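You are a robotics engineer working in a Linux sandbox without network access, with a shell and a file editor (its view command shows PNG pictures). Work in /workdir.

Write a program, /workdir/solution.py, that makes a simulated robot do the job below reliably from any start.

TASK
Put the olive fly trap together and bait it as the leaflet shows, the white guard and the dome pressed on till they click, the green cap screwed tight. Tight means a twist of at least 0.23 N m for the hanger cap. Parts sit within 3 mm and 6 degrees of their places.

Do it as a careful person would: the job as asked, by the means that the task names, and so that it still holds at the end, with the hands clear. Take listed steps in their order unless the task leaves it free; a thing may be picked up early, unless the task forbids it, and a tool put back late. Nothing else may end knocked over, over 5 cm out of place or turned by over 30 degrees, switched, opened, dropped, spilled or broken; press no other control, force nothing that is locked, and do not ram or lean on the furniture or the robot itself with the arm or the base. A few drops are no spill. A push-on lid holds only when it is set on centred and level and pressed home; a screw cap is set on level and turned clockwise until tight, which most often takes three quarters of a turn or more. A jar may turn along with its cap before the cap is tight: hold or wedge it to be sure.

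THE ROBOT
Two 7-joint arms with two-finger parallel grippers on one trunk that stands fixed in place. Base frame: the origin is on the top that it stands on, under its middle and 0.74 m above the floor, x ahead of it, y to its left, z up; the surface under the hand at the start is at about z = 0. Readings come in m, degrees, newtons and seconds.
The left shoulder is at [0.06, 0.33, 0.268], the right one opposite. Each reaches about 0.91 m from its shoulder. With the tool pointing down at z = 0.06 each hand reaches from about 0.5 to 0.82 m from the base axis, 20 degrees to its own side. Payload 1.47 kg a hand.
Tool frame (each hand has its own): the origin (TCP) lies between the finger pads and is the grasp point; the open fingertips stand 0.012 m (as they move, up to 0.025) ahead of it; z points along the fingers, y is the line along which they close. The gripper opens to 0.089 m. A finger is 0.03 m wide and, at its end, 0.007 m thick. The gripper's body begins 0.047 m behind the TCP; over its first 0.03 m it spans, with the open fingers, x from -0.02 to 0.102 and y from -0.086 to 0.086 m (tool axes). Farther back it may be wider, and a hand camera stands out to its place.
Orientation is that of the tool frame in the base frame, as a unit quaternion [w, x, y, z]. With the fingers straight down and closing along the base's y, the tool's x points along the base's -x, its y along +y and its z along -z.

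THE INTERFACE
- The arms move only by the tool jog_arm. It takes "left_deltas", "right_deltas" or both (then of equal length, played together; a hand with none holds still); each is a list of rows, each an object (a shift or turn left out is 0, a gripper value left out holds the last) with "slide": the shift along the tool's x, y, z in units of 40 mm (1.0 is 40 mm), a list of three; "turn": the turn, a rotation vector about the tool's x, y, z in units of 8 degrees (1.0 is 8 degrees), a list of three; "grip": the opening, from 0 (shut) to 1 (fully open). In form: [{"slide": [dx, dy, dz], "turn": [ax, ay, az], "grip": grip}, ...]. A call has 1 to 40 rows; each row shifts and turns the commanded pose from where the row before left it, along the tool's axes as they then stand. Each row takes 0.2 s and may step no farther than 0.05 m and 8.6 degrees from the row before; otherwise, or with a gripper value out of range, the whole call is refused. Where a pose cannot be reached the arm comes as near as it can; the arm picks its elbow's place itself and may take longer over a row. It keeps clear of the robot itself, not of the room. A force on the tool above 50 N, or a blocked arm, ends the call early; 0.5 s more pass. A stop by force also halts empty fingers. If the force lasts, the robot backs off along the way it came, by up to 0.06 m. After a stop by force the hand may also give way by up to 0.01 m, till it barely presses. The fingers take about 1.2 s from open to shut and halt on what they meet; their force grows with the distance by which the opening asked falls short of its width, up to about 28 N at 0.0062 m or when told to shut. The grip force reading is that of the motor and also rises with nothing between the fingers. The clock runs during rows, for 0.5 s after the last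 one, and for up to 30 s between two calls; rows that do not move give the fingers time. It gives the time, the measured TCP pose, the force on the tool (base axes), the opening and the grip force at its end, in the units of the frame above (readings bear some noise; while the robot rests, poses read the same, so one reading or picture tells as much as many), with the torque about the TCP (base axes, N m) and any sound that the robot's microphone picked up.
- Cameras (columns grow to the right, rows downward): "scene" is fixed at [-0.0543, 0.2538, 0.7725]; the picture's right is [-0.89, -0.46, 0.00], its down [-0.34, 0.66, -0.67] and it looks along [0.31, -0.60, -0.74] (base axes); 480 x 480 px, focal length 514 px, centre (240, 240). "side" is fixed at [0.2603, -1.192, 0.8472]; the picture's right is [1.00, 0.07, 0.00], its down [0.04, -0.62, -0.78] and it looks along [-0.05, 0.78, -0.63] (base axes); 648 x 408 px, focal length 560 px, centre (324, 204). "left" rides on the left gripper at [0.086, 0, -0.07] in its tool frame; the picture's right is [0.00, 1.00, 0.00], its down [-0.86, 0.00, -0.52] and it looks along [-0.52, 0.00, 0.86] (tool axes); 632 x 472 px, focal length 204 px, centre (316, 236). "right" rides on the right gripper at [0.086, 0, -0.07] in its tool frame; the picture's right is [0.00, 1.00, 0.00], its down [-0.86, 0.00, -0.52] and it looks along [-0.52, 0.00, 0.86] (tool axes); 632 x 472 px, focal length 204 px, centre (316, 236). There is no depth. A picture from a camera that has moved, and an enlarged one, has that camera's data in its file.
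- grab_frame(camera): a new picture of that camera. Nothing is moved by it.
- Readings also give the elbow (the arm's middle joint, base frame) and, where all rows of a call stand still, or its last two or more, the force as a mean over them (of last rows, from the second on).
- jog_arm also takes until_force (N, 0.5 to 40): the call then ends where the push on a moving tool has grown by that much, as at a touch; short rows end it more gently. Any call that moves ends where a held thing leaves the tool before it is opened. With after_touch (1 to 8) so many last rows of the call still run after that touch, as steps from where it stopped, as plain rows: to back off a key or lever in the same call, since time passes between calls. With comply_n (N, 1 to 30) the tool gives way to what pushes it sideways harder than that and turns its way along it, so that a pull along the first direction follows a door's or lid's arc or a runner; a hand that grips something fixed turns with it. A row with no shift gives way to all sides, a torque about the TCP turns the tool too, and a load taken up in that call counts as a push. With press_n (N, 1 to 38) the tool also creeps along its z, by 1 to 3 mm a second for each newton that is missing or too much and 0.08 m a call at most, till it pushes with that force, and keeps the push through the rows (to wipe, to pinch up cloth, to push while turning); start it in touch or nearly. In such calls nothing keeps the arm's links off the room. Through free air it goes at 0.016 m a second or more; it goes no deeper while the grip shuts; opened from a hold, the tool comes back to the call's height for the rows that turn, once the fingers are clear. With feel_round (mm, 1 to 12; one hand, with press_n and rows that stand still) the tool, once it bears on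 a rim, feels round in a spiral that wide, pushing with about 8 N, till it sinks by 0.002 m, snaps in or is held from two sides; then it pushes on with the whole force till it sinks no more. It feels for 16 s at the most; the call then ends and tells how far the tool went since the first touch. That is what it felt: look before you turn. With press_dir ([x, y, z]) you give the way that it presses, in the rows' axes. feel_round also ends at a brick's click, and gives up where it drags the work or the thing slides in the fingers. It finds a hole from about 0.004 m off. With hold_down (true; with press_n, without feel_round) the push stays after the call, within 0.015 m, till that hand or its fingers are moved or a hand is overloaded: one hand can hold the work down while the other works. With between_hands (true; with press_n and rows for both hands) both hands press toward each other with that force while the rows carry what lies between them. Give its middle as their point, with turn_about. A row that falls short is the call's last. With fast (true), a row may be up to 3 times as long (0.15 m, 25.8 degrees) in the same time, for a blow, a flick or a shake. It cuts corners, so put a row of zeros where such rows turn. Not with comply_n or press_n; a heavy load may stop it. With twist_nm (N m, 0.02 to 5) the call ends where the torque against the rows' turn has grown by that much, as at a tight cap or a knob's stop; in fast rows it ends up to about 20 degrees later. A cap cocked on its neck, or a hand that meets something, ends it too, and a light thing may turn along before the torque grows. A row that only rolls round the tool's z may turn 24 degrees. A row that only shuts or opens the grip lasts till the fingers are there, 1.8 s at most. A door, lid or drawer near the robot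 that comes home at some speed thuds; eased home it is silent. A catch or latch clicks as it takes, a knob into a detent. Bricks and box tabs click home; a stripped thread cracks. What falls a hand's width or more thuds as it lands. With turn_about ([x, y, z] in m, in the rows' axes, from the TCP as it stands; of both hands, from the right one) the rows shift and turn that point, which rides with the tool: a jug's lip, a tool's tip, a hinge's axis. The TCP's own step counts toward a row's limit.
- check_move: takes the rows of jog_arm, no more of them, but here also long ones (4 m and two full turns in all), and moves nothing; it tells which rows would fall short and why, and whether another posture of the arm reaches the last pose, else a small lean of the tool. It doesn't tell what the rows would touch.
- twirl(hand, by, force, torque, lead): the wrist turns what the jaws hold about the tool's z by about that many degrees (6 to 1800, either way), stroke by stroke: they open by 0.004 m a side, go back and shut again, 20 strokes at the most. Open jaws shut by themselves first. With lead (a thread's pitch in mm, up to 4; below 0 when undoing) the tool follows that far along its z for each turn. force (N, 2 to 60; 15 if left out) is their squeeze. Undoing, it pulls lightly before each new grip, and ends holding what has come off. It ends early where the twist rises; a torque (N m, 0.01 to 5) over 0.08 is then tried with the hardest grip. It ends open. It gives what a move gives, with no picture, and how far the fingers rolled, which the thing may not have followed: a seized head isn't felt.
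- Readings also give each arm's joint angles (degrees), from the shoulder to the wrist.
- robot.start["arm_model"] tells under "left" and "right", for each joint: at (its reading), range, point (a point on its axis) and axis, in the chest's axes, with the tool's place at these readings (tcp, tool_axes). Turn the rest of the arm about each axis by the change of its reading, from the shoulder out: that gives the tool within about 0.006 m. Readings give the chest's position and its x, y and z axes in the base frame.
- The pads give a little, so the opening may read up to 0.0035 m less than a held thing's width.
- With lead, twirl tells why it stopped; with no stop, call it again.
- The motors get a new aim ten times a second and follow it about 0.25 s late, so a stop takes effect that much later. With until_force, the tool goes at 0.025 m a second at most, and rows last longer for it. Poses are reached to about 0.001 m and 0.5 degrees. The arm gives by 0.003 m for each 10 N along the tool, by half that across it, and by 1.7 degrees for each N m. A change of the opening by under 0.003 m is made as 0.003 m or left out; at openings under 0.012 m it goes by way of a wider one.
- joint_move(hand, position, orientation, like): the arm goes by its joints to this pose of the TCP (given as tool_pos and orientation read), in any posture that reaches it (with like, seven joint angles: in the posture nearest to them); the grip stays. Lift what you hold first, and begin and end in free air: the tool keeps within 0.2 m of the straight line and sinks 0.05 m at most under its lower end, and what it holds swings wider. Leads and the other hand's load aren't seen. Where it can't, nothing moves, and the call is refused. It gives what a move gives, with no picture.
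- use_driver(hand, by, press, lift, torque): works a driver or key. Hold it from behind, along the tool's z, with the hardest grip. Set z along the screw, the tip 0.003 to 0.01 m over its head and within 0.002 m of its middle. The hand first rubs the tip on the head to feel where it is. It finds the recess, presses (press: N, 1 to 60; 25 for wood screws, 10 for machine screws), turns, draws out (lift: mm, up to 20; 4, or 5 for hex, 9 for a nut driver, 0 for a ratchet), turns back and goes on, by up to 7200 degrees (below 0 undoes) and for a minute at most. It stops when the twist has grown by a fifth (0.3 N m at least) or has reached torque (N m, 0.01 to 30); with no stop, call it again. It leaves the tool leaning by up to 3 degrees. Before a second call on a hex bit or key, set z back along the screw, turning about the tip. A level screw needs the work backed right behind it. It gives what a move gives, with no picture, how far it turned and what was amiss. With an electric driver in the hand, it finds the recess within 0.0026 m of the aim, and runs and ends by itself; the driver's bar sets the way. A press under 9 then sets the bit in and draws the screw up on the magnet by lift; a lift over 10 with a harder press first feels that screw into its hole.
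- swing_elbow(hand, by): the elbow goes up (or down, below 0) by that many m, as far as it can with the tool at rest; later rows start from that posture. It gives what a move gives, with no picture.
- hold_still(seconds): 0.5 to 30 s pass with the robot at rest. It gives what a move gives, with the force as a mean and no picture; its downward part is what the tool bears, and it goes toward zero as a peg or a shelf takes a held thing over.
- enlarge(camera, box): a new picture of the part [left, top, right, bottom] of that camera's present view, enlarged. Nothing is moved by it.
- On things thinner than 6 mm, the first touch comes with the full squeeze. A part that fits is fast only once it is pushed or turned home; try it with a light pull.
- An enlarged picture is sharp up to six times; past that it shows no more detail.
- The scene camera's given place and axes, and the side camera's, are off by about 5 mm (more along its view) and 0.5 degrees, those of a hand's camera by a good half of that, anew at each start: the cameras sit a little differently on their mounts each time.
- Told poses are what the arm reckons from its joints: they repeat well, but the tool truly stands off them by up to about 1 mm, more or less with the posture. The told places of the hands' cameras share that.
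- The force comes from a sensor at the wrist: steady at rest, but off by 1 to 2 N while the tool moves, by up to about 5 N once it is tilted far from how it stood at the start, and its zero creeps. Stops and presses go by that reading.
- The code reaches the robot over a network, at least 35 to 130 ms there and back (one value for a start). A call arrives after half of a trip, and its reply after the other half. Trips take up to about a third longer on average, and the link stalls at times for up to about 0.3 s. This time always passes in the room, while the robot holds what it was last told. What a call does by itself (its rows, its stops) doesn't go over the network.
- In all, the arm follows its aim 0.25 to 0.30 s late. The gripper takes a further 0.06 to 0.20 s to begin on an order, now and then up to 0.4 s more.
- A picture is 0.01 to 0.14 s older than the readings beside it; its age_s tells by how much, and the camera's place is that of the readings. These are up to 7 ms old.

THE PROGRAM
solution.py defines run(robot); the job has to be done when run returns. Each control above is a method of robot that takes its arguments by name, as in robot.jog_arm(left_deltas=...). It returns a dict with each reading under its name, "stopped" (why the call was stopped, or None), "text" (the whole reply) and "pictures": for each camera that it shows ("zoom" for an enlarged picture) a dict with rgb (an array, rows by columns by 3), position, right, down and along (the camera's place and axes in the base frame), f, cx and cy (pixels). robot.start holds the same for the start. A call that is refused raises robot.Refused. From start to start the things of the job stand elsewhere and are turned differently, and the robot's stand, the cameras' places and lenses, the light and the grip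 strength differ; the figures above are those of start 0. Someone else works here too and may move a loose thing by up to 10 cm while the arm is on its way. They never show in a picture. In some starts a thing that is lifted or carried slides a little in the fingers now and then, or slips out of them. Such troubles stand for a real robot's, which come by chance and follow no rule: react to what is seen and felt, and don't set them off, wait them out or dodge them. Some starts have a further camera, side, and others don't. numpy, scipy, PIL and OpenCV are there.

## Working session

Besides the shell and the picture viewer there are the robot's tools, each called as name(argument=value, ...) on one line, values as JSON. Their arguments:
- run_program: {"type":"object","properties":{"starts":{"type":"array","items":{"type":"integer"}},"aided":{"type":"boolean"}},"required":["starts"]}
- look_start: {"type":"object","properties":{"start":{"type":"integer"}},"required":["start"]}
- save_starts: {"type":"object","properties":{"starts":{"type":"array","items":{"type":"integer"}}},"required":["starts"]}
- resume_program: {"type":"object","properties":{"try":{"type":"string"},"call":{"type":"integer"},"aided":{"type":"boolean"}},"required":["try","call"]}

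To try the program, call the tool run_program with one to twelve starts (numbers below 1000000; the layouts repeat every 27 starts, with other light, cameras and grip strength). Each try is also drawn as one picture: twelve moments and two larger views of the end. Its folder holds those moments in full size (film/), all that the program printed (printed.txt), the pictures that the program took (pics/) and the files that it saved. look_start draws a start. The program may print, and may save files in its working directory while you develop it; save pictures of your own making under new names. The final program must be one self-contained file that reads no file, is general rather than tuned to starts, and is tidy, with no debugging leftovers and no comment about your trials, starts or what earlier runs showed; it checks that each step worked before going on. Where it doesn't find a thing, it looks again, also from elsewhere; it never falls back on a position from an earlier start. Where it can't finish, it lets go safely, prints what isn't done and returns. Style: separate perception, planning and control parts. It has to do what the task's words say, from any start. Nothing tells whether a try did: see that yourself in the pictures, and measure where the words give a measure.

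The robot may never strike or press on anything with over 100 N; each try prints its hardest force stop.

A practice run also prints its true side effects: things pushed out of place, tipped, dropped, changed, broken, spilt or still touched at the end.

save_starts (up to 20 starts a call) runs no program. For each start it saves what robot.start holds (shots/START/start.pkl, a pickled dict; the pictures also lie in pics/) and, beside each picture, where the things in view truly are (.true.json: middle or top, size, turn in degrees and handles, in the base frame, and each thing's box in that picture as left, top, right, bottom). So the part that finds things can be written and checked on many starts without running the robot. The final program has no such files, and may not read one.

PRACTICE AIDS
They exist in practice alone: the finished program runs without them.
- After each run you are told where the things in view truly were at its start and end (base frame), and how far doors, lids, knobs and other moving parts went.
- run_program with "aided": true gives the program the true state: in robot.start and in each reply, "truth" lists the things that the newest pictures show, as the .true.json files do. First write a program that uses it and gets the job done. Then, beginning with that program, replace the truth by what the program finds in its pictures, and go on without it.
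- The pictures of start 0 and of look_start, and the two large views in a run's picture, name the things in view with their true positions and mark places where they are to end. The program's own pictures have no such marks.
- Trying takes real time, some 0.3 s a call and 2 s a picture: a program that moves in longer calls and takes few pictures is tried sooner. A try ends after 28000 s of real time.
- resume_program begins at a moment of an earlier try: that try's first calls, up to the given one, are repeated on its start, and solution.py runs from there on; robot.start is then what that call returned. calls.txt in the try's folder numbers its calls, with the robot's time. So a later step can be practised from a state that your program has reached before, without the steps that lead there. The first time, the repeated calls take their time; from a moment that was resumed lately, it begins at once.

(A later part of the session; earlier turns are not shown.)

```bash
cd /workdir; cat src/d_planning.py
```

```text
# ======================================================================================
# Planning
# ======================================================================================

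Grasp = namedtuple("Grasp", "cost hand tool way_out width opening")  # way_out: the direction in which the hand backs off
Load = namedtuple("Load", "thing hold width")  # hold: the thing's frame in the tool frame

YAWS = np.arange(0.0, 360.0, 15.0)
WRIST_SPHERES = np.array([(0, 0, -0.19, 0.05), (0, 0, -0.25, 0.06)])
ROLL_LIMIT = 122.0
LEAN_RANGE = (-58.0, 40.0)
APPROACH = 0.07
SELF_MARGIN = 0.02
TRAVEL_HEIGHT = 0.20
TABLET_OFFSET = 0.0045


def penalty(room, least, plenty):
    """0 with plenty of room, rising to 1 at the least that will do, and infinite below that."""
    return np.where(room < least, np.inf, np.clip((plenty - room) / (plenty - least), 0, 1) ** 2)


def raised(frames, height):
    frames = np.array(frames)
    frames[..., 2, 3] += height
    return frames


def at_height(frame, z):
    return raised(frame, z - frame[2, 3])


def upright_lean(hold):
    """The lean of the tool at which a held thing stands upright."""
    return float(np.degrees(np.arctan2(-hold[0, 2], -hold[2, 2])))


def tool_for(hold, origin, yaw, lean):
    """The tool pose that puts the origin of a held thing at `origin`."""
    axes = tool_axes(yaw, lean)
    return pose(origin - axes @ hold[:3, 3], axes)


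def hold_of(thing, tool):
    """A thing's frame in the tool frame once the jaws have centred it."""
    seen = np.linalg.inv(tool) @ thing.frame
    axis = unit(seen[:3, 2] * [1, 0, 1])
    if thing.shape.reversible and axis[2] > 0:
        axis = -axis
    return pose(carry(seen, thing.shape.middle) * [1, 0, 1] - thing.shape.height / 2 * axis, axes_along(axis, seen[:3, 0]))


def follow_thing(tool, was, thing):
    """A tool pose at a thing, moved along with the thing from the frame where it was."""
    before = carry(was, thing.shape.middle)
    spin = wrap(heading(thing.frame[:3, 2]) - heading(was[:3, 2]), 180) if 45 < thing.tilt < 135 else 0.0
    return pose(thing.middle + turn(UP, spin) @ (tool[:3, 3] - before), turn(UP, spin) @ tool[:3, :3])


class Planner:
    """Chooses hands, grasps and ways that are in reach and keep clear of everything."""

    def __init__(self, arms, world):
        self.arms, self.world = arms, world
        self.stand = np.vstack([mast_spheres(), column_spheres(arms)])
        self._robot = {}
        for hand, other in zip(HANDS, HANDS[::-1]):
            rest = self.lookouts(other)[0]
            gripper = gripper_spheres(FULL_OPENING)
            gripper = gripper[gripper[:, 3] > 0.012]
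            shunned = np.vstack([column_spheres(arms), np.column_stack([carry(rest, gripper[:, :3]), gripper[:, 3]]),
                                 np.column_stack([arms[other].link_centres(self.posture(other, rest))[0], arms[other].radii])])
            self._robot[hand] = np.vstack([mast_spheres(), shunned + [0, 0, 0, SELF_MARGIN]])

    def around(self, hand, bearing, radius, z, lean=0.0):
        """A tool pose at a bearing from the shoulder (positive: away from the other arm), its camera outward."""
        shoulder = self.arms[hand].shoulder
        bearing *= np.sign(shoulder[1])
        return pose([*(shoulder + radius * level_direction(bearing))[:2], z], tool_axes(bearing + 180, lean))

    def drawn_in(self, hand, tool):
        """A high pose at an easy distance from the shoulder, about on the way to this one."""
        shoulder = self.arms[hand].shoulder
        return self.around(hand, np.clip(heading(tool[:3, 3] - shoulder) * np.sign(shoulder[1]), -45, 70), 0.33, 0.35)

    def lookouts(self, hand):
        """Poses from which a hand's camera overlooks its half of the table. The first is its place of rest."""
        return [self.around(hand, 70, 0.28, 0.35), self.around(hand, 5, 0.28, 0.35), self.around(hand, -50, 0.36, 0.35)]

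    def further_lookouts(self, hand):
        """Poses for looking into the corners that the usual ones leave out."""
        return [self.around(hand, bearing, radius, 0.3, lean)
                for bearing, radius, lean in ((-75, 0.3, 10), (-25, 0.42, -15), (35, 0.42, -15), (95, 0.3, 10))]

    def posture(self, hand, tool):
        return self.arms[hand].upright_postures(tool[None])[0][0]

    # ---- how good a pose is ----

    @staticmethod
    def body(opening, load=None):
        """The hand, and what it holds, as spheres in the tool frame."""
        spheres = [gripper_spheres(opening), WRIST_SPHERES]
        if load:
            skin = carry(load.hold, load.thing.shape.skin)
            spheres.append(np.column_stack([skin, np.zeros(len(skin))]))
        return np.vstack(spheres)

    @staticmethod
    def _placed(tools, spheres):
        return np.einsum("nab,kb->nka", tools[:, :3, :3], spheres[:, :3]) + tools[:, None, :3, 3]

    @staticmethod
    def _gap_between(centres, radii, spheres):
        squares = (centres ** 2).sum(-1)[..., None] + (spheres[:, :3] ** 2).sum(-1) - 2 * centres @ spheres[:, :3].T
        return ((np.sqrt(np.abs(squares)) - spheres[:, 3]).min(-1) - radii).min(-1)

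    def room(self, tools, spheres, skip=()):
        """The least distance of the spheres from the things on the table."""
        return (self.world.gap(self._placed(tools, spheres), skip, 0.08) - 1.1 * spheres[:, 3]).min(-1)

    def headroom(self, tools, spheres):
        """The least distance of the spheres from the table."""
        return (self._placed(tools, spheres)[..., 2] - spheres[:, 3]).min(-1)

    def _self_gap(self, hand, postures, opening):
        """The least distance of the hand and the forearm from the rest of the robot."""
        arm = self.arms[hand]
        links, gripper = arm.link_centres(postures), gripper_spheres(opening)
        gripper = gripper[(gripper[:, 3] > 0.01) | (np.abs(gripper[:, 0]) > 0.01) & (gripper[:, 2] > gripper[:, 2].max() - 0.001)]
        outer = np.concatenate([links[:, -6:], self._placed(arm.tool_poses(postures), gripper)], axis=1)
        radii = np.concatenate([arm.radii[-6:], gripper[:, 3]])
        own = (np.linalg.norm(outer[:, :, None] - links[:, None, :6], axis=-1) - radii[:, None] - arm.radii[:6]).min(axis=(1, 2))
        return np.minimum(own, self._gap_between(outer, radii, self._robot[hand]))

    def strain(self, hand, tools, opening=0.05, roll_limit=ROLL_LIMIT):
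        """How awkward each pose is for the arm; infinite where it cannot take it."""
        arm = self.arms[hand]
        postures, reached = arm.upright_postures(tools)
        roll = np.abs(postures[:, 6])
        cost = (penalty(arm.slack(postures)[:, :6].min(axis=1), 2, 20) + penalty(postures[:, 3], 28, 60)
                + 3 * penalty(170 - roll, 0, 105) + 3 * penalty(self._self_gap(hand, postures, opening), 0.002, 0.045))
        return np.where(reached & (roll < roll_limit), cost, np.inf)

    def _approach_cost(self, hand, tools, opening, skip, ways_out=UP, roll_limit=ROLL_LIMIT):
        """How good it is to come up to each pose in a straight line. Where the hand has no room, the arm is not asked."""
        spheres = self.body(opening)
        stages = np.array([tools] * 3)
        stages[..., :3, 3] += np.multiply.outer([0, APPROACH / 2, APPROACH], np.broadcast_to(ways_out, (len(tools), 3)))
        room = np.min([self.room(stage, spheres, skip) for stage in stages], axis=0)
        cost = 3 * penalty(room, 0.002, 0.025) + penalty(self.headroom(tools, spheres[spheres[:, 3] > 0.01]), 0.003, 0.012)
        for stage in stages[[0, 2]]:
            fit = np.isfinite(cost)
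            if fit.any():
                cost[fit] += self.strain(hand, stage[fit], opening, roll_limit) / 2
        return cost

    # ---- grasps ----

    def _grasps(self, thing, tools, width, extra, roll_limit=ROLL_LIMIT):
        """Those of the tool poses that will do as grasps, the best first. `extra` holds further costs for each hand."""
        grasps, tools = [], np.array(tools)
        skip = self.world.trap() if thing is self.world.base else [thing]
        leaning = tools[:, 2, 2] > -0.99
        for spare, slanted, awkward in ((0.018, False, 0.0), (0.018, True, 0.1), (0.008, False, 0.7), (0.008, True, 0.8)):
            opening, ways_out = width + spare, -tools[:, :3, 2] if slanted else np.tile(UP, (len(tools), 1))
            bulk = self.body(opening)[self.body(opening)[:, 3] > 0.01]
            free = (self.headroom(tools, self.body(width)) > 0.0002) & (self.room(tools, bulk) > 0.002) & (leaning | (not slanted))
            for hand in HANDS:
                fit = free & np.isfinite(extra[hand])
                if fit.any():
                    cost = self._approach_cost(hand, tools[fit], opening, skip, ways_out[fit], roll_limit) + extra[hand][fit] + awkward
                    grasps += [Grasp(c, hand, tool, way_out, width, opening)
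                               for c, tool, way_out in zip(cost, tools[fit], ways_out[fit]) if np.isfinite(c)]
        return sorted(grasps, key=lambda grasp: grasp.cost)

    @staticmethod
    def _seating_loads(thing):
        """The ways of holding a thing from above in which it can be put on its seat."""
        shape = thing.shape
        width = 2 * shape.grip_radius
        return [Load(thing, pose([offset, 0, shape.grip_height + fingertip_reach(width)], tool_axes(0)), width)
                for offset in ((TABLET_OFFSET, -TABLET_OFFSET) if shape is TABLET else (0.0,))]

    def _seating_cost(self, hand, load, seat):
        return min((cost for cost, _ in self.placings(hand, load, seat)), default=np.inf)

    def seating_costs(self, thing, seat):
        """For each hand, how hard it is to put a thing on its seat where the trap now stands."""
        return {hand: min(self._seating_cost(hand, load, seat) for load in self._seating_loads(thing)) for hand in HANDS}

    def seating_grasps(self, thing, seat):
        """Grasps from above with which the same hand can put an upright thing on its seat."""
        if thing.tilt > 20:
            return []
        loads = self._seating_loads(thing)
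        tools = [tool_for(load.hold, thing.frame[:3, 3], yaw, 0) for load in loads for yaw in YAWS]
        extra = {hand: np.repeat([self._seating_cost(hand, load, seat) for load in loads], len(YAWS)) for hand in HANDS}
        return self._grasps(thing, tools, loads[0].width, extra)

    def staging_grasps(self, thing):
        """Grasps with which a thing can be put elsewhere on the table; those with which it can be stood up cost less."""
        shape, lift = self.world.handle(thing)
        axis = thing.frame[:3, 2]
        if 20 < thing.tilt < 160:
            attitudes = [(heading(axis) + flip, lean) for flip in (0, 180) for lean in (-58, -50, -42, -30, -15, 0, 10, 20, 28, 34, 40)]
        elif thing is self.world.base:
            attitudes = [(yaw, lean) for yaw in YAWS for lean in (-10, 0, 10)]
        else:
            attitudes = [(yaw, lean) for yaw in YAWS for lean in (-50, -35, -20, 0, 20, 30, 40)]
        tools, costs = [], []
        for end in (1, -1) if shape.reversible and thing.tilt > 20 else (1,):
            point = thing.middle + end * (lift + shape.waist_height - thing.shape.height / 2) * axis
            for yaw, lean in attitudes:
                axes = tool_axes(yaw, lean)
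                for cost, spot in self._pad_spots(shape, point, end * axis, axes, lift):
                    tools.append(pose(point - axes @ spot, axes))
                    costs.append(cost + abs(lean) / 60)
        if not tools:
            return []
        return self._grasps(thing, tools, 2 * shape.waist_radius, {hand: np.array(costs) for hand in HANDS}, 160)

    @staticmethod
    def _pad_spots(shape, point, axis, axes, lift):
        """Where between the pads to have a point on a thing's axis, as (cost, place in the tool frame).

        The pads must stay off the table, now and once the thing has been turned upright. Besides the
        safest spot there is one nearer to the fingertips, for a thing that stands in a corner.
        """
        along = axes.T @ axis
        lean = float(np.degrees(np.arctan2(-along[0], -along[2])))
        final = np.clip(lean, *LEAN_RANGE)
        tip = fingertip_reach(2 * shape.waist_radius)
        spots = np.array([(x, 0, tip - depth) for x in np.arange(-0.011, 0.0111, 0.001) for depth in np.arange(0.003, 0.022, 0.001)])
        corners = np.array([(-0.016, 0, tip), (0.016, 0, tip)]) - spots[:, None]
        shoulder = lift + shape.grip_height if axis[2] > 0.9 and shape in (DOME, BASE) else lift + 0.0016
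        cover = np.minimum(0.016 - np.abs(spots[:, 0]), tip - spots[:, 2])
        cost = np.where(point[2] + (corners @ axes[2]).min(axis=1) > shoulder, 2 * np.clip(1 - cover / 0.012, 0, 1) ** 2, np.inf)
        fall = np.maximum(0.0, 0.0015 - shape.waist_height - (corners @ tool_axes(0, final)[2]).min(axis=1))
        stands = (fall < (0.008 if shape.rights_from > 20 else 0.0005)) & shape.stays_up(1.2 * (lean - final))
        cost += np.where(stands, 100 * fall + abs(lean - final) / 15, 4.0)
        reach = spots @ axes.T @ unit(axes[:, 2] * [1, 1, 0])
        return [(cost[i], spots[i]) for i in {np.argmin(cost), np.argmin(cost - 90 * reach)} if np.isfinite(cost[i])]

    # ---- where to put things ----

    def placings(self, hand, load, seat):
        """Tool poses that put a held thing on its seat, as (cost, pose), the best first."""
        shape, hold = load.thing.shape, load.hold
        lean = upright_lean(hold)
        origin = (self.world.base.frame @ seat)[:3, 3]
        tips = (np.linalg.inv(hold) @ [0, 0, fingertip_reach(load.width), 1])[:3]
        if abs(lean) > 10 or tips[2] < shape.grip_height - 0.005 or np.hypot(*tips[:2]) > 0.011:
            return []
        yaws = YAWS
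        if shape is TABLET:
            offset = -(tool_axes(0, lean) @ (hold[:3, 3] - [0, 0, fingertip_reach(load.width)]))[0]
            if abs(abs(offset) - TABLET_OFFSET) > 0.0016 + 0.1 * (tips[2] - shape.grip_height) or abs(lean) > 6:
                return []
            yaws = [heading(origin - self.world.base.frame[:3, 3]) + (180 if offset > 0 else 0)]
        tools = np.array([tool_for(hold, origin, yaw, lean) for yaw in yaws])
        cost = self._approach_cost(hand, tools, load.width + 0.01, [load.thing] + self.world.trap())
        return [(cost[i], tools[i]) for i in np.argsort(cost) if np.isfinite(cost[i])]

    def _free_spots(self, load, near, shunned):
        """Spots on the table with room for what is held, and their costs: nearness counts, and distance from the shunned places."""
        spots = np.array([(x, self.world.midline + y, 0.0) for x in np.arange(0.1, 0.52, 0.03) for y in np.arange(-0.45, 0.46, 0.03)])
        probes = spots + [0, 0, 0.02]
        free = np.minimum(self.world.gap(probes, within=0.2), self._gap_between(probes[:, None], 0.03, self.stand))
        cost = 2 * penalty(free - load.thing.shape.radius, 0.02, 0.075) + 3 * np.linalg.norm((spots - near)[:, :2], axis=1)
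        for place in shunned:
            cost += 1.5 * np.exp(-(np.linalg.norm((spots - place)[:, :2], axis=1) / 0.06) ** 2)
        return spots[np.isfinite(cost)], cost[np.isfinite(cost)]

    def _handiness(self, hand, spots, spread):
        """How awkward it is for a hand to work straight down on each spot, and `spread` around it."""
        shoulder = self.arms[hand].shoulder
        shifts = [spread * level_direction(bearing) for bearing in (0, 90, 180, 270)] if spread else [0.0]
        return np.max([self.strain(hand, np.array([pose(spot + shift + z * UP, tool_axes(heading(spot - shoulder) + 180)) for spot in spots]))
                       for shift in shifts for z in (0.04, 0.16)], axis=0)

    def set_downs(self, hand, load, lean, near, shunned, takers):
        """Tool poses that leave a held thing on a free spot of the table, as (cost, pose), the best first.

        From there one of the hands in `takers` must be able to take it from above if it stands,
        and some hand to stand it up if it lies.
        """
        stands = load.thing.shape.stays_up(upright_lean(load.hold) - lean)
        spots, cost = self._free_spots(load, near, shunned)
        if stands and len(spots):
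            spread = 0.05 if load.thing is self.world.base else 0.0
            cost += 2 * np.min([self._handiness(taker, spots, spread) for taker in takers], axis=0)
        best = [i for i in np.argsort(cost)[:120] if np.isfinite(cost[i])]
        if not best:
            return []
        lowest = self.headroom(pose([0, 0, 0], tool_axes(0, lean))[None], self.body(load.width, load))[0]
        tools = np.array([at_height(tool_for(load.hold, spots[i], yaw, lean), -lowest) for i in best for yaw in YAWS[::2]])
        cost = np.repeat(cost[best], len(YAWS[::2])) + self._approach_cost(hand, tools, load.width + 0.012, [], roll_limit=160)
        fit = np.flatnonzero(np.isfinite(cost))
        if not stands and len(fit):
            frames = tools[fit] @ load.hold
            next_tools = np.array([pose(frame[:3, 3] + 0.008 * UP, tool_axes(heading(frame[:3, 2]) + 180, 34)) for frame in frames])
            cost[fit] += 2 * np.min([self._approach_cost(taker, next_tools, load.width + 0.018, []) for taker in HANDS], axis=0)
        return [(cost[i], tools[i]) for i in np.argsort(cost) if np.isfinite(cost[i])]

    def viewpoints(self, hand, point, height, rolls=(0, 45, -45, 90, -90), back=0.0):
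        """Poses with the fingers `height` above a point, or `back` beyond it as the camera sees it; the easiest first."""
        bearing = heading(point - self.arms[hand].shoulder)
        axes = [tool_axes(bearing + 180 + roll) for roll in rolls]
        tools = np.array([pose(point + height * UP - back * a[:, 0], a) for a in axes])
        cost = self.strain(hand, tools) + penalty(self.room(tools, self.body(FULL_OPENING)), 0.01, 0.03)
        return [tools[i] for i in np.argsort(cost, kind="stable") if np.isfinite(cost[i])]

    def beside(self, hand, load, tool):
        """Poses next to one above the trap, from which the camera sees the base past the held dome."""
        shifts = [0.07 * (np.cos(a) * tool[:3, 0] + np.sin(a) * tool[:3, 1]) for a in np.radians([180, 140, -140, 100, -100])]
        tools = np.array([shifted(tool, shift * [1, 1, 0]) for shift in shifts])
        cost = self.strain(hand, tools) + penalty(self.room(tools, self.body(load.width, load)), 0.004, 0.01)
        return [tools[i] for i in np.argsort(cost + 0.1 * np.arange(len(cost))) if np.isfinite(cost[i])]

    def roll_range(self, hand, tool, joints):
        """How far the tool may be rolled over the trap: (back, on), clockwise from above counting as positive."""
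        arm = self.arms[hand]
        middle = -joints[6] * np.sign(arm.axes[6] @ arm.tool[:3, 2])
        turns = np.arange(middle - 100, middle + 101, 10)
        tools = np.array([pose(tool[:3, 3], tool[:3, :3] @ turn(UP, degrees)) for degrees in turns])
        free = np.isfinite(self.strain(hand, tools, roll_limit=180)) & (self.room(tools, self.body(0.064), self.world.trap()) > 0.008)
        blocked = turns[~free]
        return max([turns[0] - 10, *blocked[blocked < 0]]) + 10, min([turns[-1] + 10, *blocked[blocked > 0]]) - 10

    # ---- ways ----

    def sweep_is_free(self, hand, start, goal, opening):
        """Whether the empty hand keeps well clear of everything while the joints go evenly from one posture to another."""
        postures = np.linspace(start, goal, 25)
        tools, spheres = self.arms[hand].tool_poses(postures), self.body(opening)
        return (self.room(tools, spheres).min() > 0.025 and self.headroom(tools, spheres).min() > 0.06
                and self._self_gap(hand, postures, opening).min() > 0.002)

    def route(self, hand, start, goal, opening, load=None):
        """Tool poses from start to goal: round the shoulder, over whatever is in the way. None if there is no way.

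        An empty hand travels high. A load is kept as low as it can be, so that a slip does no harm.
        """
        shoulder = self.arms[hand].shoulder
        first, last = (np.array([heading(tool[:3, 3] - shoulder), np.hypot(*(tool[:3, 3] - shoulder)[:2]),
                                 wrap(attitude(tool)[0] - heading(tool[:3, 3] - shoulder) - 180), attitude(tool)[1]])
                       for tool in (start, goal))
        floor = 0.0 if load else TRAVEL_HEIGHT
        if apart(start, goal) < 0.03:
            floor = min(floor, max(start[2, 3], goal[2, 3]))
        outward = np.array([0, 1.0, 0, 0])
        detours = [[], [first + (0.38 - first[1]) * outward, last + (0.38 - last[1]) * outward],
                   [np.r_[last[:2], first[2:]]], [np.r_[first[:2], last[2:]]],
                   [first + (last[1] - first[1]) * outward], [last + (first[1] - last[1]) * outward],
                   [first + 0.07 * outward, last + 0.07 * outward], [first - 0.07 * outward, last - 0.07 * outward]]
        for corners in detours:
            steps = [first]
            for corner in [*corners, last]:
                swing, stretch, roll, bow = np.abs(corner - steps[-1])
                count = max(np.hypot(stretch, np.radians(swing) * corner[1]) / 0.02, (roll + swing) / 10, bow / 10, 1)
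                steps += list(np.linspace(steps[-1], corner, int(np.ceil(count)) + 1)[1:])
            tools = np.array([pose([*(shoulder + radius * level_direction(bearing))[:2], 0], tool_axes(bearing + 180 + spin, lean))
                              for bearing, radius, spin, lean in steps])
            spheres = self.body(opening, load)
            tools[:, 2, 3] = self._heights(tools, spheres, floor, start[2, 3], goal[2, 3])
            gaps = np.minimum(self.room(tools, spheres), self._gap_between(self._placed(tools, spheres), spheres[:, 3], self.stand))
            if gaps[1:].min() > 0.002 and np.isfinite(self.strain(hand, tools[1:], opening, 175)).all():
                return [*tools, goal]
        return None

    def _heights(self, tools, spheres, floor, start, goal):
        """Heights for a row of tool poses that clear all things: one rise and one fall, neither too steep."""
        heights = np.arange(max(floor, 0.02), 0.44, 0.012)
        room = np.array([self.room(raised(tools, z), spheres) for z in heights])
        cramped = room < np.minimum(0.018, room.max(axis=0) - 0.001)
        needed = np.maximum(np.maximum(0.012 - self.headroom(tools, spheres), floor), (cramped * (heights[:, None] + 0.012)).max(axis=0))
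        needed = ndimage.maximum_filter1d(needed, 3)
        needed[[0, -1]] = np.maximum(needed[[0, -1]], [start, goal])
        needed = np.minimum(np.maximum.accumulate(needed), np.maximum.accumulate(needed[::-1])[::-1])
        index = np.arange(len(needed))
        return (needed - 0.03 * np.abs(index - index[:, None])).max(axis=1)
```

```bash
cd /workdir; cat src/e_control.py; cat ev.sh mont.py
```

```text
# ======================================================================================
# Control
# ======================================================================================

class Control:
    """Moves the arms, and tells what they feel and hear."""

    def __init__(self, robot):
        self.robot, self.reading = robot, robot.start
        self.held = dict.fromkeys(HANDS)
        self.aims = {hand: self.tool(hand) for hand in HANDS}
        self.clicks = 0

    def tool(self, hand):
        w, x, y, z = self.reading[f"{hand}_orientation"]
        return pose(self.reading[f"{hand}_tool_pos"], Rotation.from_quat([x, y, z, w]).as_matrix())

    def opening(self, hand):
        return self.reading[f"{hand}_width"]

    def joints(self, hand):
        return np.array(self.reading[f"{hand}_joint angles"])

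    def twist(self, hand):
        return self.reading[f"{hand}_ft_torque"][2]

    def _note(self, hand, reading, aim=None, feeling=False):
        """Takes in a reply. True if the call ended at the touch that it was feeling for.

        Rows count from the commanded pose, which the arm follows only to within its play: so that
        pose is kept here, and taken from the readings only when the robot has changed it.
        """
        self.reading = reading
        kept = aim is not None and not reading.get("stopped") and np.abs((aim - self.tool(hand)) * [0.1, 0.1, 0.1, 1]).max() < 0.0018
        self.aims[hand] = aim if kept else self.tool(hand)
        self.clicks += any(sound in str(reading.get("heard", "")) for sound in ("snap", "click"))
        stopped = reading.get("stopped") or ""
        if self.held[hand] and ("left the tool" in stopped or self.opening(hand) < self.held[hand] - 0.006):
            self.held[hand] = None
            raise Setback("it slipped out of the fingers")
        if stopped and not feeling:
            raise Setback(f"the arm {stopped}")
        if any("out of reach" in key for key in reading):
            raise Setback("the arm fell short")
        return bool(stopped)

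    def _jog(self, hand, rows, aim=None, **options):
        try:
            reading = self.robot.jog_arm(**{f"{hand}_deltas": rows}, **options)
        except self.robot.Refused as refusal:
            raise Setback(f"a move was refused: {refusal}") from refusal
        return self._note(hand, reading, aim, "until_force" in options or "twist_nm" in options)

    @staticmethod
    def _row(start, goal):
        step = np.linalg.inv(start) @ goal
        return {"slide": (step[:3, 3] / 0.04).tolist(), "turn": (Rotation.from_matrix(step[:3, :3]).as_rotvec(degrees=True) / 8).tolist()}

    @staticmethod
    def _pace_out(start, path, stride):
        """Poses along a path, about a stride or a matching turn apart."""
        corners = [start, *path]
        turns = [Rotation.from_matrix(a[:3, :3].T @ b[:3, :3]).as_rotvec() for a, b in zip(corners, path)]
        legs = [max(np.linalg.norm(b[:3, 3] - a[:3, 3]) / stride, np.degrees(np.linalg.norm(spin)) / 7, 1e-6)
                for a, b, spin in zip(corners, path, turns)]
        marks = np.concatenate([[0], np.cumsum(legs)])
        poses = []
        for mark in np.linspace(0, marks[-1], int(np.ceil(marks[-1])) + 1)[1:]:
            i = min(np.searchsorted(marks, mark), len(legs)) - 1
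            share, a, b = (mark - marks[i]) / legs[i], corners[i], path[i]
            poses.append(pose(a[:3, 3] + share * (b[:3, 3] - a[:3, 3]), a[:3, :3] @ Rotation.from_rotvec(share * turns[i]).as_matrix()))
        return poses

    def can_follow(self, hand, path):
        """Whether the robot itself finds every pose of a path in reach."""
        poses = [self.aims[hand]] + self._pace_out(self.aims[hand], path, 0.02)
        poses = [poses[i] for i in np.linspace(0, len(poses) - 1, min(len(poses), 41)).round().astype(int)]
        try:
            reply = self.robot.check_move(**{f"{hand}_deltas": [self._row(a, b) for a, b in zip(poses, poses[1:])]})
        except self.robot.Refused:
            return False
        return not any("fall short" in key for key in reply)

    def follow(self, hand, path, stride=0.022, **options):
        """Moves along a path, a stride at a time. True if it ended early at a touch that was asked for."""
        poses = self._pace_out(self.aims[hand], path, stride)
        for first in range(0, len(poses), 40):
            part = poses[first:first + 40]
            if self._jog(hand, [self._row(a, b) for a, b in zip([self.aims[hand]] + part, part)], part[-1], **options):
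                return True
        return False

    def rise(self, hand, height, stride=0.015):
        self.follow(hand, [raised(self.aims[hand], height)], stride)

    def feel_down(self, hand, goal, force=4.0, stride=0.002):
        """Moves slowly to a pose. True if it met something on the way."""
        return self.follow(hand, [goal], stride, until_force=force)

    def take_posture(self, hand, tool, posture):
        """Goes to a pose by the joints. False if the robot finds no way there."""
        x, y, z, w = Rotation.from_matrix(tool[:3, :3]).as_quat().tolist()
        try:
            reading = self.robot.joint_move(hand=hand, position=tool[:3, 3].tolist(), orientation=[w, x, y, z], like=posture.tolist())
        except self.robot.Refused:
            return False
        self._note(hand, reading, tool)
        return True

    def open(self, hand, opening):
        self.held[hand] = None
        self._jog(hand, [{"grip": float(min(1.0, opening / FULL_OPENING))}], self.aims[hand])

    def shut(self, hand, width):
        """Shuts the fingers. True if they hold something of about this width."""
        self._jog(hand, [{"grip": 0.0}], self.aims[hand])
        if abs(self.opening(hand) - width) < 0.003:
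            self.held[hand] = self.opening(hand)
        return self.held[hand] is not None

    def press_till_click(self, hand):
        """Pushes down, harder each time, till something clicks. True if it did."""
        clicks = self.clicks
        for force in (20, 28, 35, 40):
            self.feel_down(hand, raised(self.tool(hand), -0.03), force, 0.0015)
            if self.clicks > clicks:
                return True
        return False

    def roll(self, hand, degrees, step, **options):
        """Turns the tool about its axis; clockwise from above is positive. True if a twist ended it."""
        count = int(np.ceil(abs(degrees) / step))
        return self._jog(hand, [{"turn": [0.0, 0.0, degrees / count / 8]}] * count, **options)

    def bear(self, hand, force, degrees=0.0):
        """Pushes down with a force, turns clockwise and rests, so that the twist can be read."""
        rows = [{"turn": [0.0, 0.0, degrees / 16]}] * 2 + [{}] * 3 if degrees else [{}] * 8
        self._jog(hand, rows, press_n=force)
# events of a run
for d in "$@"; do echo "== $d"; grep -v "^ *[0-9.]* [lr] " $d/printed.txt | grep -v "in hand\|  sits" | cut -c1-200 | uniq -c | head -${N:-40}; done
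import sys
from PIL import Image
def mont(files,out,cols=2,w=None):
    ims=[Image.open(f).convert('RGB') if isinstance(f,str) else f for f in files]
    if w: ims=[m.resize((w,int(m.height*w/m.width)),Image.LANCZOS) for m in ims]
    W=max(m.width for m in ims); H=max(m.height for m in ims)
    rows=(len(ims)+cols-1)//cols
    o=Image.new('RGB',(W*cols,H*rows))
    for i,m in enumerate(ims): o.paste(m,((i%cols)*W,(i//cols)*H))
    o.save(out)
if __name__=='__main__':
    mont(sys.argv[4:],sys.argv[1],int(sys.argv[2]),int(sys.argv[3]) or None)
```

```bash
cd /workdir; cat src/f_job.py
```

```text
# ======================================================================================
# The job
# ======================================================================================

# Heights of a part's lower end over the table: where it meets what takes it, where the hand aims to
# leave it, the highest at which it has found its way in, and where it sits in the end.
Step = namedtuple("Step", "thing across entry aim accept home")

TRIES = 12
TIGHT, TIGHT_ENOUGH = 0.33, 0.27
NUDGES = [(0, 0), (0, 0), (0.8, 0), (-0.8, 0), (0, 0.8), (0, -0.8), (1.6, 0), (-1.6, 0)]


def seat_of(step):
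    return pose([step.across, 0.0, step.home], np.eye(3))


class Job:
    """The steps of the leaflet, each checked before the next."""

    def __init__(self, robot):
        start = robot.start
        chest = pose(start["chest position"], np.array(start["chest axes"]).T)
        arms = {hand: Arm(start["arm_model"][hand], chest) for hand in HANDS}
        self.world = world = World()
        self.control = Control(robot)
        self.planner = Planner(arms, world)
        self.eyes = Eyes(robot, self.control, arms, world)
        self.hand = self.load = None
        self.calibrated, self.tried = set(), []
        self.steps = [Step(world.tablets[0], RING_SEAT, 0.010, 0.002, 0.0083, 0.004),
                      Step(world.tablets[1], -RING_SEAT, 0.010, 0.002, 0.0083, 0.004),
                      Step(world.guard, 0.0, 0.042, 0.030, 0.0365, 0.033),
                      Step(world.dome, 0.0, 0.042, 0.027, 0.034, 0.030),
                      Step(world.cage, 0.0, 0.138, 0.101, 0.112, 0.104),
                      Step(world.lure, 0.0, 0.151, 0.120, 0.135, 0.108),
                      Step(world.cap, 0.0, 0.141, 0.128, 0.1345, 0.126)]

    def run(self):
        try:
            self.retry("looking the table over", self.survey)
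            while self.steps:
                self.retry(self.steps[0].thing.shape.name, lambda: self.mount(self.steps[0]))
                self.steps.pop(0)
                self.tried = []
        except Trouble as trouble:
            print(f"Stopped: {trouble}. Not done: {', '.join(step.thing.shape.name for step in self.steps)}.")
        self.withdraw()
        if not self.steps:
            print("The trap is put together and baited.")

    def retry(self, name, action):
        """Repeats an action till it reports that it is done."""
        for _ in range(TRIES):
            try:
                if action():
                    return
            except Setback as setback:
                print(f"{name}: {setback}")
                self.regain()
        raise Trouble(f"{name} did not work out")

    # ---- getting about ----

    @property
    def tool(self):
        return self.control.tool(self.hand)

    def way_to(self, goal, then=(), opening=None):
        """A route to a pose that the robot can follow, as well as the poses after it; or None."""
        path = self.planner.route(self.hand, self.tool, goal, opening or self.control.opening(self.hand), self.load)
        return path if path and self.control.can_follow(self.hand, [*path, *then]) else None

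    def leap(self, goal):
        """Takes the empty hand to a high pose by the joints, which brings the elbow on top. False if the way is not free."""
        hand, control = self.hand, self.control
        posture = self.planner.posture(hand, goal)
        if self.load or np.abs(control.joints(hand) - posture)[:3].max() < 20:
            return False
        if not self.planner.sweep_is_free(hand, posture, posture, control.opening(hand)):
            return False
        self.lift_to(max(TRAVEL_HEIGHT, goal[2, 3] - 0.1))
        for way_point in (None, self.planner.drawn_in(hand, self.tool), self.planner.drawn_in(hand, goal)):
            if way_point is not None and not self.swing(way_point):
                path = self.way_to(way_point)
                if path:
                    control.follow(hand, path)
                    self.swing(way_point)
            if self.swing(goal):
                return True
        return False

    def swing(self, goal):
        hand, control = self.hand, self.control
        posture = self.planner.posture(hand, goal)
        return (self.planner.sweep_is_free(hand, control.joints(hand), posture, control.opening(hand))
                and control.take_posture(hand, goal, posture))

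    def reach(self, goal):
        """Goes to a pose. False if there is no way."""
        if self.leap(goal):
            return True
        path = self.way_to(goal)
        if path:
            self.control.follow(self.hand, path)
        return bool(path)

    def rest(self):
        if self.hand:
            goal = self.planner.lookouts(self.hand)[0]
            if not self.reach(goal):
                self.lift_to(0.33)
                if not self.control.take_posture(self.hand, goal, self.planner.posture(self.hand, goal)):
                    raise Setback("the arm finds no way back")
            self.leap(goal)
            self.hand = None

    def use(self, hand):
        if hand != self.hand:
            self.rest()
            self.hand = hand

    def lift_to(self, z):
        for goal in (z, (z + self.tool[2, 3]) / 2):
            if goal > self.tool[2, 3] + 0.002 and self.control.can_follow(self.hand, [at_height(self.tool, goal)]):
                self.control.rise(self.hand, goal - self.tool[2, 3])
                return

    def back_off(self):
        """Draws the empty hand away from the table: along its fingers where it can, then straight up."""
        path = [shifted(self.tool, -APPROACH * self.tool[:3, 2])]
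        if self.tool[2, 3] < TRAVEL_HEIGHT - 0.05 and self.planner.route(self.hand, path[0], raised(path[0], 0.01), 0.05):
            if self.control.can_follow(self.hand, path):
                self.control.follow(self.hand, path, 0.015)
        self.lift_to(TRAVEL_HEIGHT)

    def regain(self):
        """After a setback: notes what was lost and gets the hand into free air."""
        if self.hand is None:
            return
        try:
            if self.load and not self.control.held[self.hand]:
                self.eyes.lose(self.load.thing, self.tool[:3, 3])
                self.load = None
            if self.load:
                self.control.rise(self.hand, 0.015)
            else:
                self.back_off()
        except Setback as setback:
            print(f"backing off: {setback}")

    def withdraw(self):
        """Puts down what is held and takes the hands clear."""
        for _ in range(3):
            try:
                if self.load:
                    self.set_down()
                self.rest()
                return
            except Setback as setback:
                print(f"withdrawing: {setback}")
                self.regain()

    # ---- looking ----

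    def survey(self):
        """Takes both arms to their places of rest, finds the parts and learns how the hand cameras sit."""
        for self.hand in HANDS:
            self.lift_to(0.35)
        waiting = sorted(HANDS, key=lambda hand: -abs(self.control.tool(hand)[1, 3]))
        self.hand = None
        for hand in waiting * 2:
            goal = self.planner.lookouts(hand)[0]
            if hand in waiting and self.control.take_posture(hand, goal, self.planner.posture(hand, goal)):
                waiting = [other for other in waiting if other != hand]
        if waiting:
            raise Setback("the arms find no way to their places of rest")
        views = []
        for hand in HANDS:
            self.use(hand)
            for lookout in self.planner.lookouts(hand):
                if self.reach(lookout):
                    views.append(self.eyes.wide(hand))
        self.eyes.take_stock(views)
        return True

    def calibrate(self):
        """Looks at the base from three sides, which shows where the hand's camera truly sits."""
        hand, base, views = self.hand, self.world.base, []
        self.control.open(hand, FULL_OPENING)
        for rolls in ((90, 65, 40), (0, 20, -20), (-90, -65, -40)):
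            top = self.world.trap_top()
            poses = [tool for gap in (0.07, 0.12) for tool in self.planner.viewpoints(hand, base.frame[:3, 3], top + gap, rolls)]
            if poses and not views:
                self.leap(at_height(poses[0], max(TRAVEL_HEIGHT, poses[0][2, 3])))
            path = next(filter(None, map(self.way_to, poses)), None)
            if path:
                self.control.follow(hand, path)
                if self.eyes.watch_trap(hand):
                    raise Setback("the trap is not where it was")
                views.append(self.eyes.last_view)
        self.eyes.calibrate(hand, views)
        self.calibrated.add(hand)

    def find(self, thing):
        """Makes sure that it is known where a thing is, looking from one place after another."""
        if thing.frame is not None:
            return
        for hand in sorted(HANDS, key=lambda hand: hand != self.hand):
            self.use(hand)
            near = self.planner.viewpoints(hand, thing.last_place * [1, 1, 0], 0.27, back=0.03)[:2] if thing.last_place is not None else []
            for lookout in near + self.planner.lookouts(hand)[::-1] + self.planner.further_lookouts(hand):
                if self.reach(lookout):
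                    self.eyes.glance(hand)
                    if thing.frame is not None:
                        return
        raise Trouble(f"the {thing.shape.name} is nowhere to be seen")

    # ---- taking and leaving things ----

    def mount(self, step):
        """One go at a step. False if something only got to a better place on the table."""
        if not self.load:
            self.find(self.world.base)
            self.find(step.thing)
            self.pick(self.world.base if self.trap_stands_badly() else step.thing, step)
        if self.load.thing is not step.thing or not self.insert(step):
            self.set_down()
            return False
        if step.thing.shape is CAP:
            self.screw_tight(step)
        step.thing.frame = pose([*(self.tool @ self.load.hold)[:2, 3], step.home], np.eye(3))
        self.let_go(0.0045 if step.thing.shape is TABLET else 0.012)
        if step.thing.shape in (GUARD, DOME):
            self.press_home(step)
        self.check(step)
        return True

    def trap_stands_badly(self):
        """Whether the trap had better be moved before the next steps. That is easiest while the base is bare."""
        moves = sum(thing is self.world.base for thing, _ in self.tried)
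        bare = len(self.world.trap()) == 1
        cost = max(min(self.planner.seating_costs(step.thing, seat_of(step)).values()) for step in self.steps[:1 + bare])
        return cost > (1.2 if bare else 4.0) + 2 * moves or len(self.tried) > 5 and not moves

    def rank(self, thing, grasps):
        """Grasps by their cost, with those like ones that were tried before put back."""
        def cost(grasp):
            return grasp.cost + sum(0.8 for tried, other in self.tried if tried is thing and other.hand == grasp.hand
                                    and np.abs(other.tool - grasp.tool).max() < 0.3 and apart(other.tool, grasp.tool) < 0.015)
        return sorted(grasps, key=cost)

    def choose_grasp(self, thing, step):
        """The best grasp that the robot can carry out, with the route to the pose above it."""
        for seating in (True, False) if thing is step.thing else (False,):
            if seating:
                grasps = [grasp for grasp in self.planner.seating_grasps(thing, seat_of(step)) if grasp.cost < 3.0 + len(self.tried)]
            else:
                grasps = self.planner.staging_grasps(thing)
            grasps = self.rank(thing, grasps)[:12 if seating else 60]
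            for grasp in sorted(grasps, key=lambda grasp: (grasp.cost // 2, grasp.hand != grasps[0].hand)):
                self.use(grasp.hand)
                if seating and grasp.hand not in self.calibrated:
                    self.calibrate()
                entry = shifted(grasp.tool, APPROACH * grasp.way_out)
                above = at_height(entry, max(TRAVEL_HEIGHT, entry[2, 3]))
                self.leap(above)
                for goal in (above, entry):
                    path = self.way_to(goal, [entry, grasp.tool], grasp.opening)
                    if path:
                        return grasp, path
        raise Setback("no hand can take it where it is")

    def pick(self, thing, step):
        was = thing.frame
        grasp, path = self.choose_grasp(thing, step)
        hand = grasp.hand
        self.control.open(hand, grasp.opening)
        self.control.follow(hand, path)
        if self.eyes.glance(hand, thing):
            raise Setback("things are not where they were")
        clear = max(0.035, (thing.middle[2] + thing.shape.top / 2 + 0.04 - grasp.tool[2, 3]) / grasp.way_out[2])
        entry, hover = (shifted(grasp.tool, length * grasp.way_out) for length in (APPROACH, min(clear, APPROACH)))
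        self.control.follow(hand, [follow_thing(tool, was, thing) for tool in (entry, hover)])
        if self.eyes.watch(hand, thing):
            raise Setback("it is not where it was")
        self.tried.append((thing, grasp))
        self.control.follow(hand, [follow_thing(shifted(hover, -0.005 * grasp.way_out), was, thing)])
        if self.control.feel_down(hand, follow_thing(grasp.tool, was, thing), stride=0.004):
            raise Setback("the fingers met something")
        if self.eyes.watch(hand, thing):
            raise Setback("it is not where it was")
        goal = follow_thing(grasp.tool, was, thing)
        if np.linalg.norm(goal[:3, 3] - self.tool[:3, 3]) > 0.0008:
            self.control.follow(hand, [goal])
        if not self.control.shut(hand, grasp.width):
            self.control.open(hand, max(grasp.opening, self.control.opening(hand) + 0.008))
            raise Setback("the fingers did not close on it as they should")
        self.load = Load(thing, hold_of(thing, self.tool), grasp.width)
        self.world.place(thing, None)
        self.eyes.note_hold(hand, self.load)

    def let_go(self, spare):
        self.control.open(self.hand, self.load.width + spare)
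        self.load = None

    def review_load(self):
        self.load = self.load._replace(hold=self.eyes.hold(self.hand, self.load))

    def choose_set_down(self):
        """A pose that leaves what is held on the table, upright if that can be done, and the route to just above it."""
        load, step = self.load, self.steps[0]
        takers = HANDS
        if load.thing is not self.world.base and self.world.base.frame is not None:
            takers = [hand for hand, cost in self.planner.seating_costs(step.thing, seat_of(step)).items() if cost < 3] or HANDS
        shunned = [grasp.tool[:3, 3] for thing, grasp in self.tried if thing is load.thing]
        upright = float(np.clip(upright_lean(load.hold), *LEAN_RANGE))
        leans = [upright] * (load.thing.shape.stays_up(upright - upright_lean(load.hold)))
        for lean in leans + [attitude(self.tried[-1][1].tool)[1]]:
            for _, tool in self.planner.set_downs(self.hand, load, lean, self.tool[:3, 3], shunned, takers)[:90:3]:
                path = self.way_to(raised(tool, 0.015), [tool])
                if path:
                    return tool, path
        raise Setback("there is no spot to put it down on")

    def set_down(self):
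        """Leaves what is held on a free spot of the table."""
        hand, thing = self.hand, self.load.thing
        tool, path = self.choose_set_down()
        self.control.follow(hand, path)
        self.review_load()
        yaw, lean = attitude(tool)
        if abs(upright_lean(self.load.hold) - lean) < 25:
            lean = np.clip(upright_lean(self.load.hold), LEAN_RANGE[0] - 2, LEAN_RANGE[1] + 2)
        self.control.follow(hand, [pose(self.tool[:3, 3], tool_axes(yaw, lean))])
        self.control.feel_down(hand, raised(self.tool, -0.03))
        frame = self.tool @ self.load.hold
        self.let_go(0.012)
        self.world.place(thing, thing.shape.settled(frame))
        self.back_off()

    # ---- putting things together ----

    def seating_pose(self, step, yaw):
        """The tool pose, at about this yaw, that brings what is held over its seat; None if it is not held fit for that."""
        placings = self.planner.placings(self.hand, self.load, seat_of(step))
        return min((tool for _, tool in placings), key=lambda tool: abs(wrap(attitude(tool)[0] - yaw)), default=None)

    def line_up(self, step):
        """Brings what is held over its seat, and returns the pose that would seat it; None if that cannot be done."""
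        hand = self.hand
        above = self.world.trap_top() + 0.012 - step.home
        for _ in range(4):
            placings = [tool for _, tool in self.planner.placings(hand, self.load, seat_of(step))[:8]]
            tool = next((tool for tool in placings if self.way_to(raised(tool, above), [tool])), None)
            if tool is None:
                return None
            yaw = attitude(tool)[0]
            stops = self.planner.beside(hand, self.load, raised(tool, above)) if step.thing.shape is DOME else [raised(tool, above)]
            if not any(map(self.reach, stops)):
                return None
            self.review_load()
            if not self.eyes.watch_trap(hand, self.load):
                tool = self.seating_pose(step, yaw)
                if tool is not None:
                    self.control.follow(hand, [raised(tool, above)], 0.012)
                return tool
        raise Setback("the trap does not stay where it is")

    def insert(self, step):
        """Lowers what is held into its seat, feeling for the way in. False if it is not held fit for that."""
        hand = self.hand
        for nudge in NUDGES:
            tool = self.line_up(step)
            if tool is None:
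                return False
            tool = shifted(tool, tool[:3, :2] @ nudge * [0.001, 0.001, 0])
            for height, stride in ((step.entry + 0.006, 0.004), (step.entry + 0.002, 0.002), (step.aim, 0.002)):
                if self.control.feel_down(hand, raised(tool, height - step.home), stride=stride):
                    break
            if (self.tool @ self.load.hold)[2, 3] < step.accept:
                return True
            self.control.rise(hand, 0.01)
        raise Setback("it does not go in")

    def press_home(self, step):
        """Presses the part that was just let go down with the fingertips, till it clicks."""
        hand, opening = self.hand, 0.025
        top = step.home + step.thing.shape.height + fingertip_reach(opening)
        goal = pose([*step.thing.frame[:2, 3], top], tool_axes(attitude(self.tool)[0]))
        self.control.follow(hand, [at_height(self.tool, top + 0.012)], 0.012)
        self.control.open(hand, opening)
        self.control.follow(hand, [raised(goal, 0.008)])
        self.control.feel_down(hand, raised(goal, -0.004), force=3)
        if abs(self.tool[2, 3] - top) > 0.004 or not self.control.press_till_click(hand):
            raise Setback("it did not click")

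    def regrip_cap(self, z):
        """Lets go of the cap, turns back as far as there is room and grips it again, with the TCP at about this height."""
        hand, load = self.hand, self.load
        axis = (self.tool @ load.hold)[:3, 3]
        self.let_go(0.011)
        goal = pose([*axis[:2], z], tool_axes(attitude(self.tool)[0]))
        self.control.follow(hand, [at_height(goal, max(z, self.tool[2, 3]) + 0.006)])
        self.control.roll(hand, self.planner.roll_range(hand, goal, self.control.joints(hand))[0] - 0.01, 22)
        self.control.feel_down(hand, pose(goal[:3, 3], tool_axes(attitude(self.tool)[0])), stride=0.004)
        if not self.control.shut(hand, load.width):
            self.control.open(hand, load.width + 0.012)
            raise Setback("the cap is not between the fingers")
        self.load = load._replace(hold=pose([0, 0, self.tool[2, 3] - axis[2]], tool_axes(0)))

    def screw_tight(self, step):
        """Runs the cap down its thread, then tightens it, pushing hard enough to keep the trap from turning along."""
        hand = self.hand
        light_grip = step.home + CAP.grip_height + 0.003 + fingertip_reach(self.load.width)
        for _ in range(8):
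            stroke = self.planner.roll_range(hand, self.tool, self.control.joints(hand))[1]
            if stroke > 10 and self.control.roll(hand, stroke, 16, press_n=11, twist_nm=0.11):
                break
            self.regrip_cap(light_grip)
        for force in (30, 36, 36):
            self.regrip_cap(step.home + CAP.top - 0.046)
            self.control.bear(hand, force)
            slack, twists = self.control.twist(hand), []
            for _ in range(10):
                self.control.bear(hand, force, 5.0)
                twists.append(self.control.twist(hand) - max(slack, 0.0))
                if len(twists) > 1 and min(twists[-2:]) > TIGHT:
                    break
            if np.mean(twists[-2:]) > TIGHT_ENOUGH:
                print(f"The cap took a twist of {np.mean(twists[-2:]):.2f} N m.")
                return
        raise Trouble("the cap does not get tight")

    def check(self, step):
        """Looks whether a part sits where it belongs."""
        thing = step.thing
        self.control.follow(self.hand, [at_height(self.tool, step.home + thing.shape.top + 0.055)], 0.012)
        if not self.eyes.sits(self.hand, thing, seat_of(step)):
            raise Setback("it does not sit in its place")
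        thing.seat = seat_of(step)


def run(robot):
    Job(robot).run()
```

```bash
cd /workdir; ls runs/ | tr '\n' ' '; echo; sh ev.sh runs/023_start0 runs/023_start4 runs/023_start8 runs/023_start9 runs/023_start11; ls runs/023_start9
```

```text
002_start0 003_start0 004_start2 005_start2 006_start2 007_start2 008_start0 009_start0 010_start0 011_start0 012_start0 013_start0 014_start0 015_start0 016_start0 017_start27 017_start54 017_start81 018_start108 018_start135 018_start27 019_start1 020_start1 021_start1 021_start2 021_start6 022_start1 023_start0 023_start10 023_start11 023_start12 023_start13 023_start29 023_start3 023_start4 023_start5 023_start7 023_start8 023_start9 
== runs/023_start0
      1 tablet: it slipped out of the fingers
      1 backing off: the arm stopped in row 3 (right hand): the held thing left the tool; the commanded pose is now the measured one
      1 hanger cap: the arm stopped in row 8 (right hand): the force on the tool passed its limit at 50 N (the readings are from after the stop); the commanded pose is now the measured one
      1 hanger cap: it slipped out of the fingers
      1 The cap took a twist of 0.36 N m.
      1 The trap is put together and baited.
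      1 real 543 cpu 13 pictures 82
== runs/023_start4
      1 hanger cap: the arm stopped in row 3 (right hand): the force on the tool passed its limit at 70 N (the readings are from after the stop); the commanded pose is now the measured one
      3 hanger cap: the fingers met something
      1 The cap took a twist of 0.38 N m.
      1 The trap is put together and baited.
      1 real 549 cpu 11 pictures 77
== runs/023_start8
      1 The cap took a twist of 0.38 N m.
      1 The trap is put together and baited.
      1 real 553 cpu 12 pictures 76
== runs/023_start9
      1 tablet: the arm stopped in row 28 (right hand): the force on the tool passed its limit at 66 N (the readings are from after the stop); the commanded pose is now the measured one
      1 tablet: the arm stopped in row 10 (right hand): the force on the tool passed its limit at 64 N (the readings are from after the stop); the commanded pose is now the measured one
      8 tablet: it does not go in
      1 Stopped: tablet did not work out. Not done: tablet, tablet, bee guard, dome, lure cage, scent lure, hanger cap.
      1 withdrawing: the arm stopped in row 7 (right hand): the force on the tool passed its limit at 72 N (the readings are from after the stop); the commanded pose is now the measured one
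      1 withdrawing: the arm stopped in row 3 (right hand): the force on the tool passed its limit at 50 N (the readings are from after the stop); the commanded pose is now the measured one
      1 withdrawing: the arm stopped in row 4 (right hand): the force on the tool passed its limit at 80 N (the readings are from after the stop); the commanded pose is now the measured one
      1 real 815 cpu 17 pictures 151
== runs/023_start11
      1 tablet: the trap is not where it was
      1 tablet: things are not where they were
      1 tablet: it slipped out of the fingers
      2 tablet: there is no spot to put it down on
      1 tablet: it slipped out of the fingers
      3 hanger cap: the fingers met something
      1 The cap took a twist of 0.28 N m.
      1 The trap is put together and baited.
      1 real 869 cpu 88 pictures 106
calls.txt
film
film.png
log.pkl
pics
printed.txt
solution.py
```

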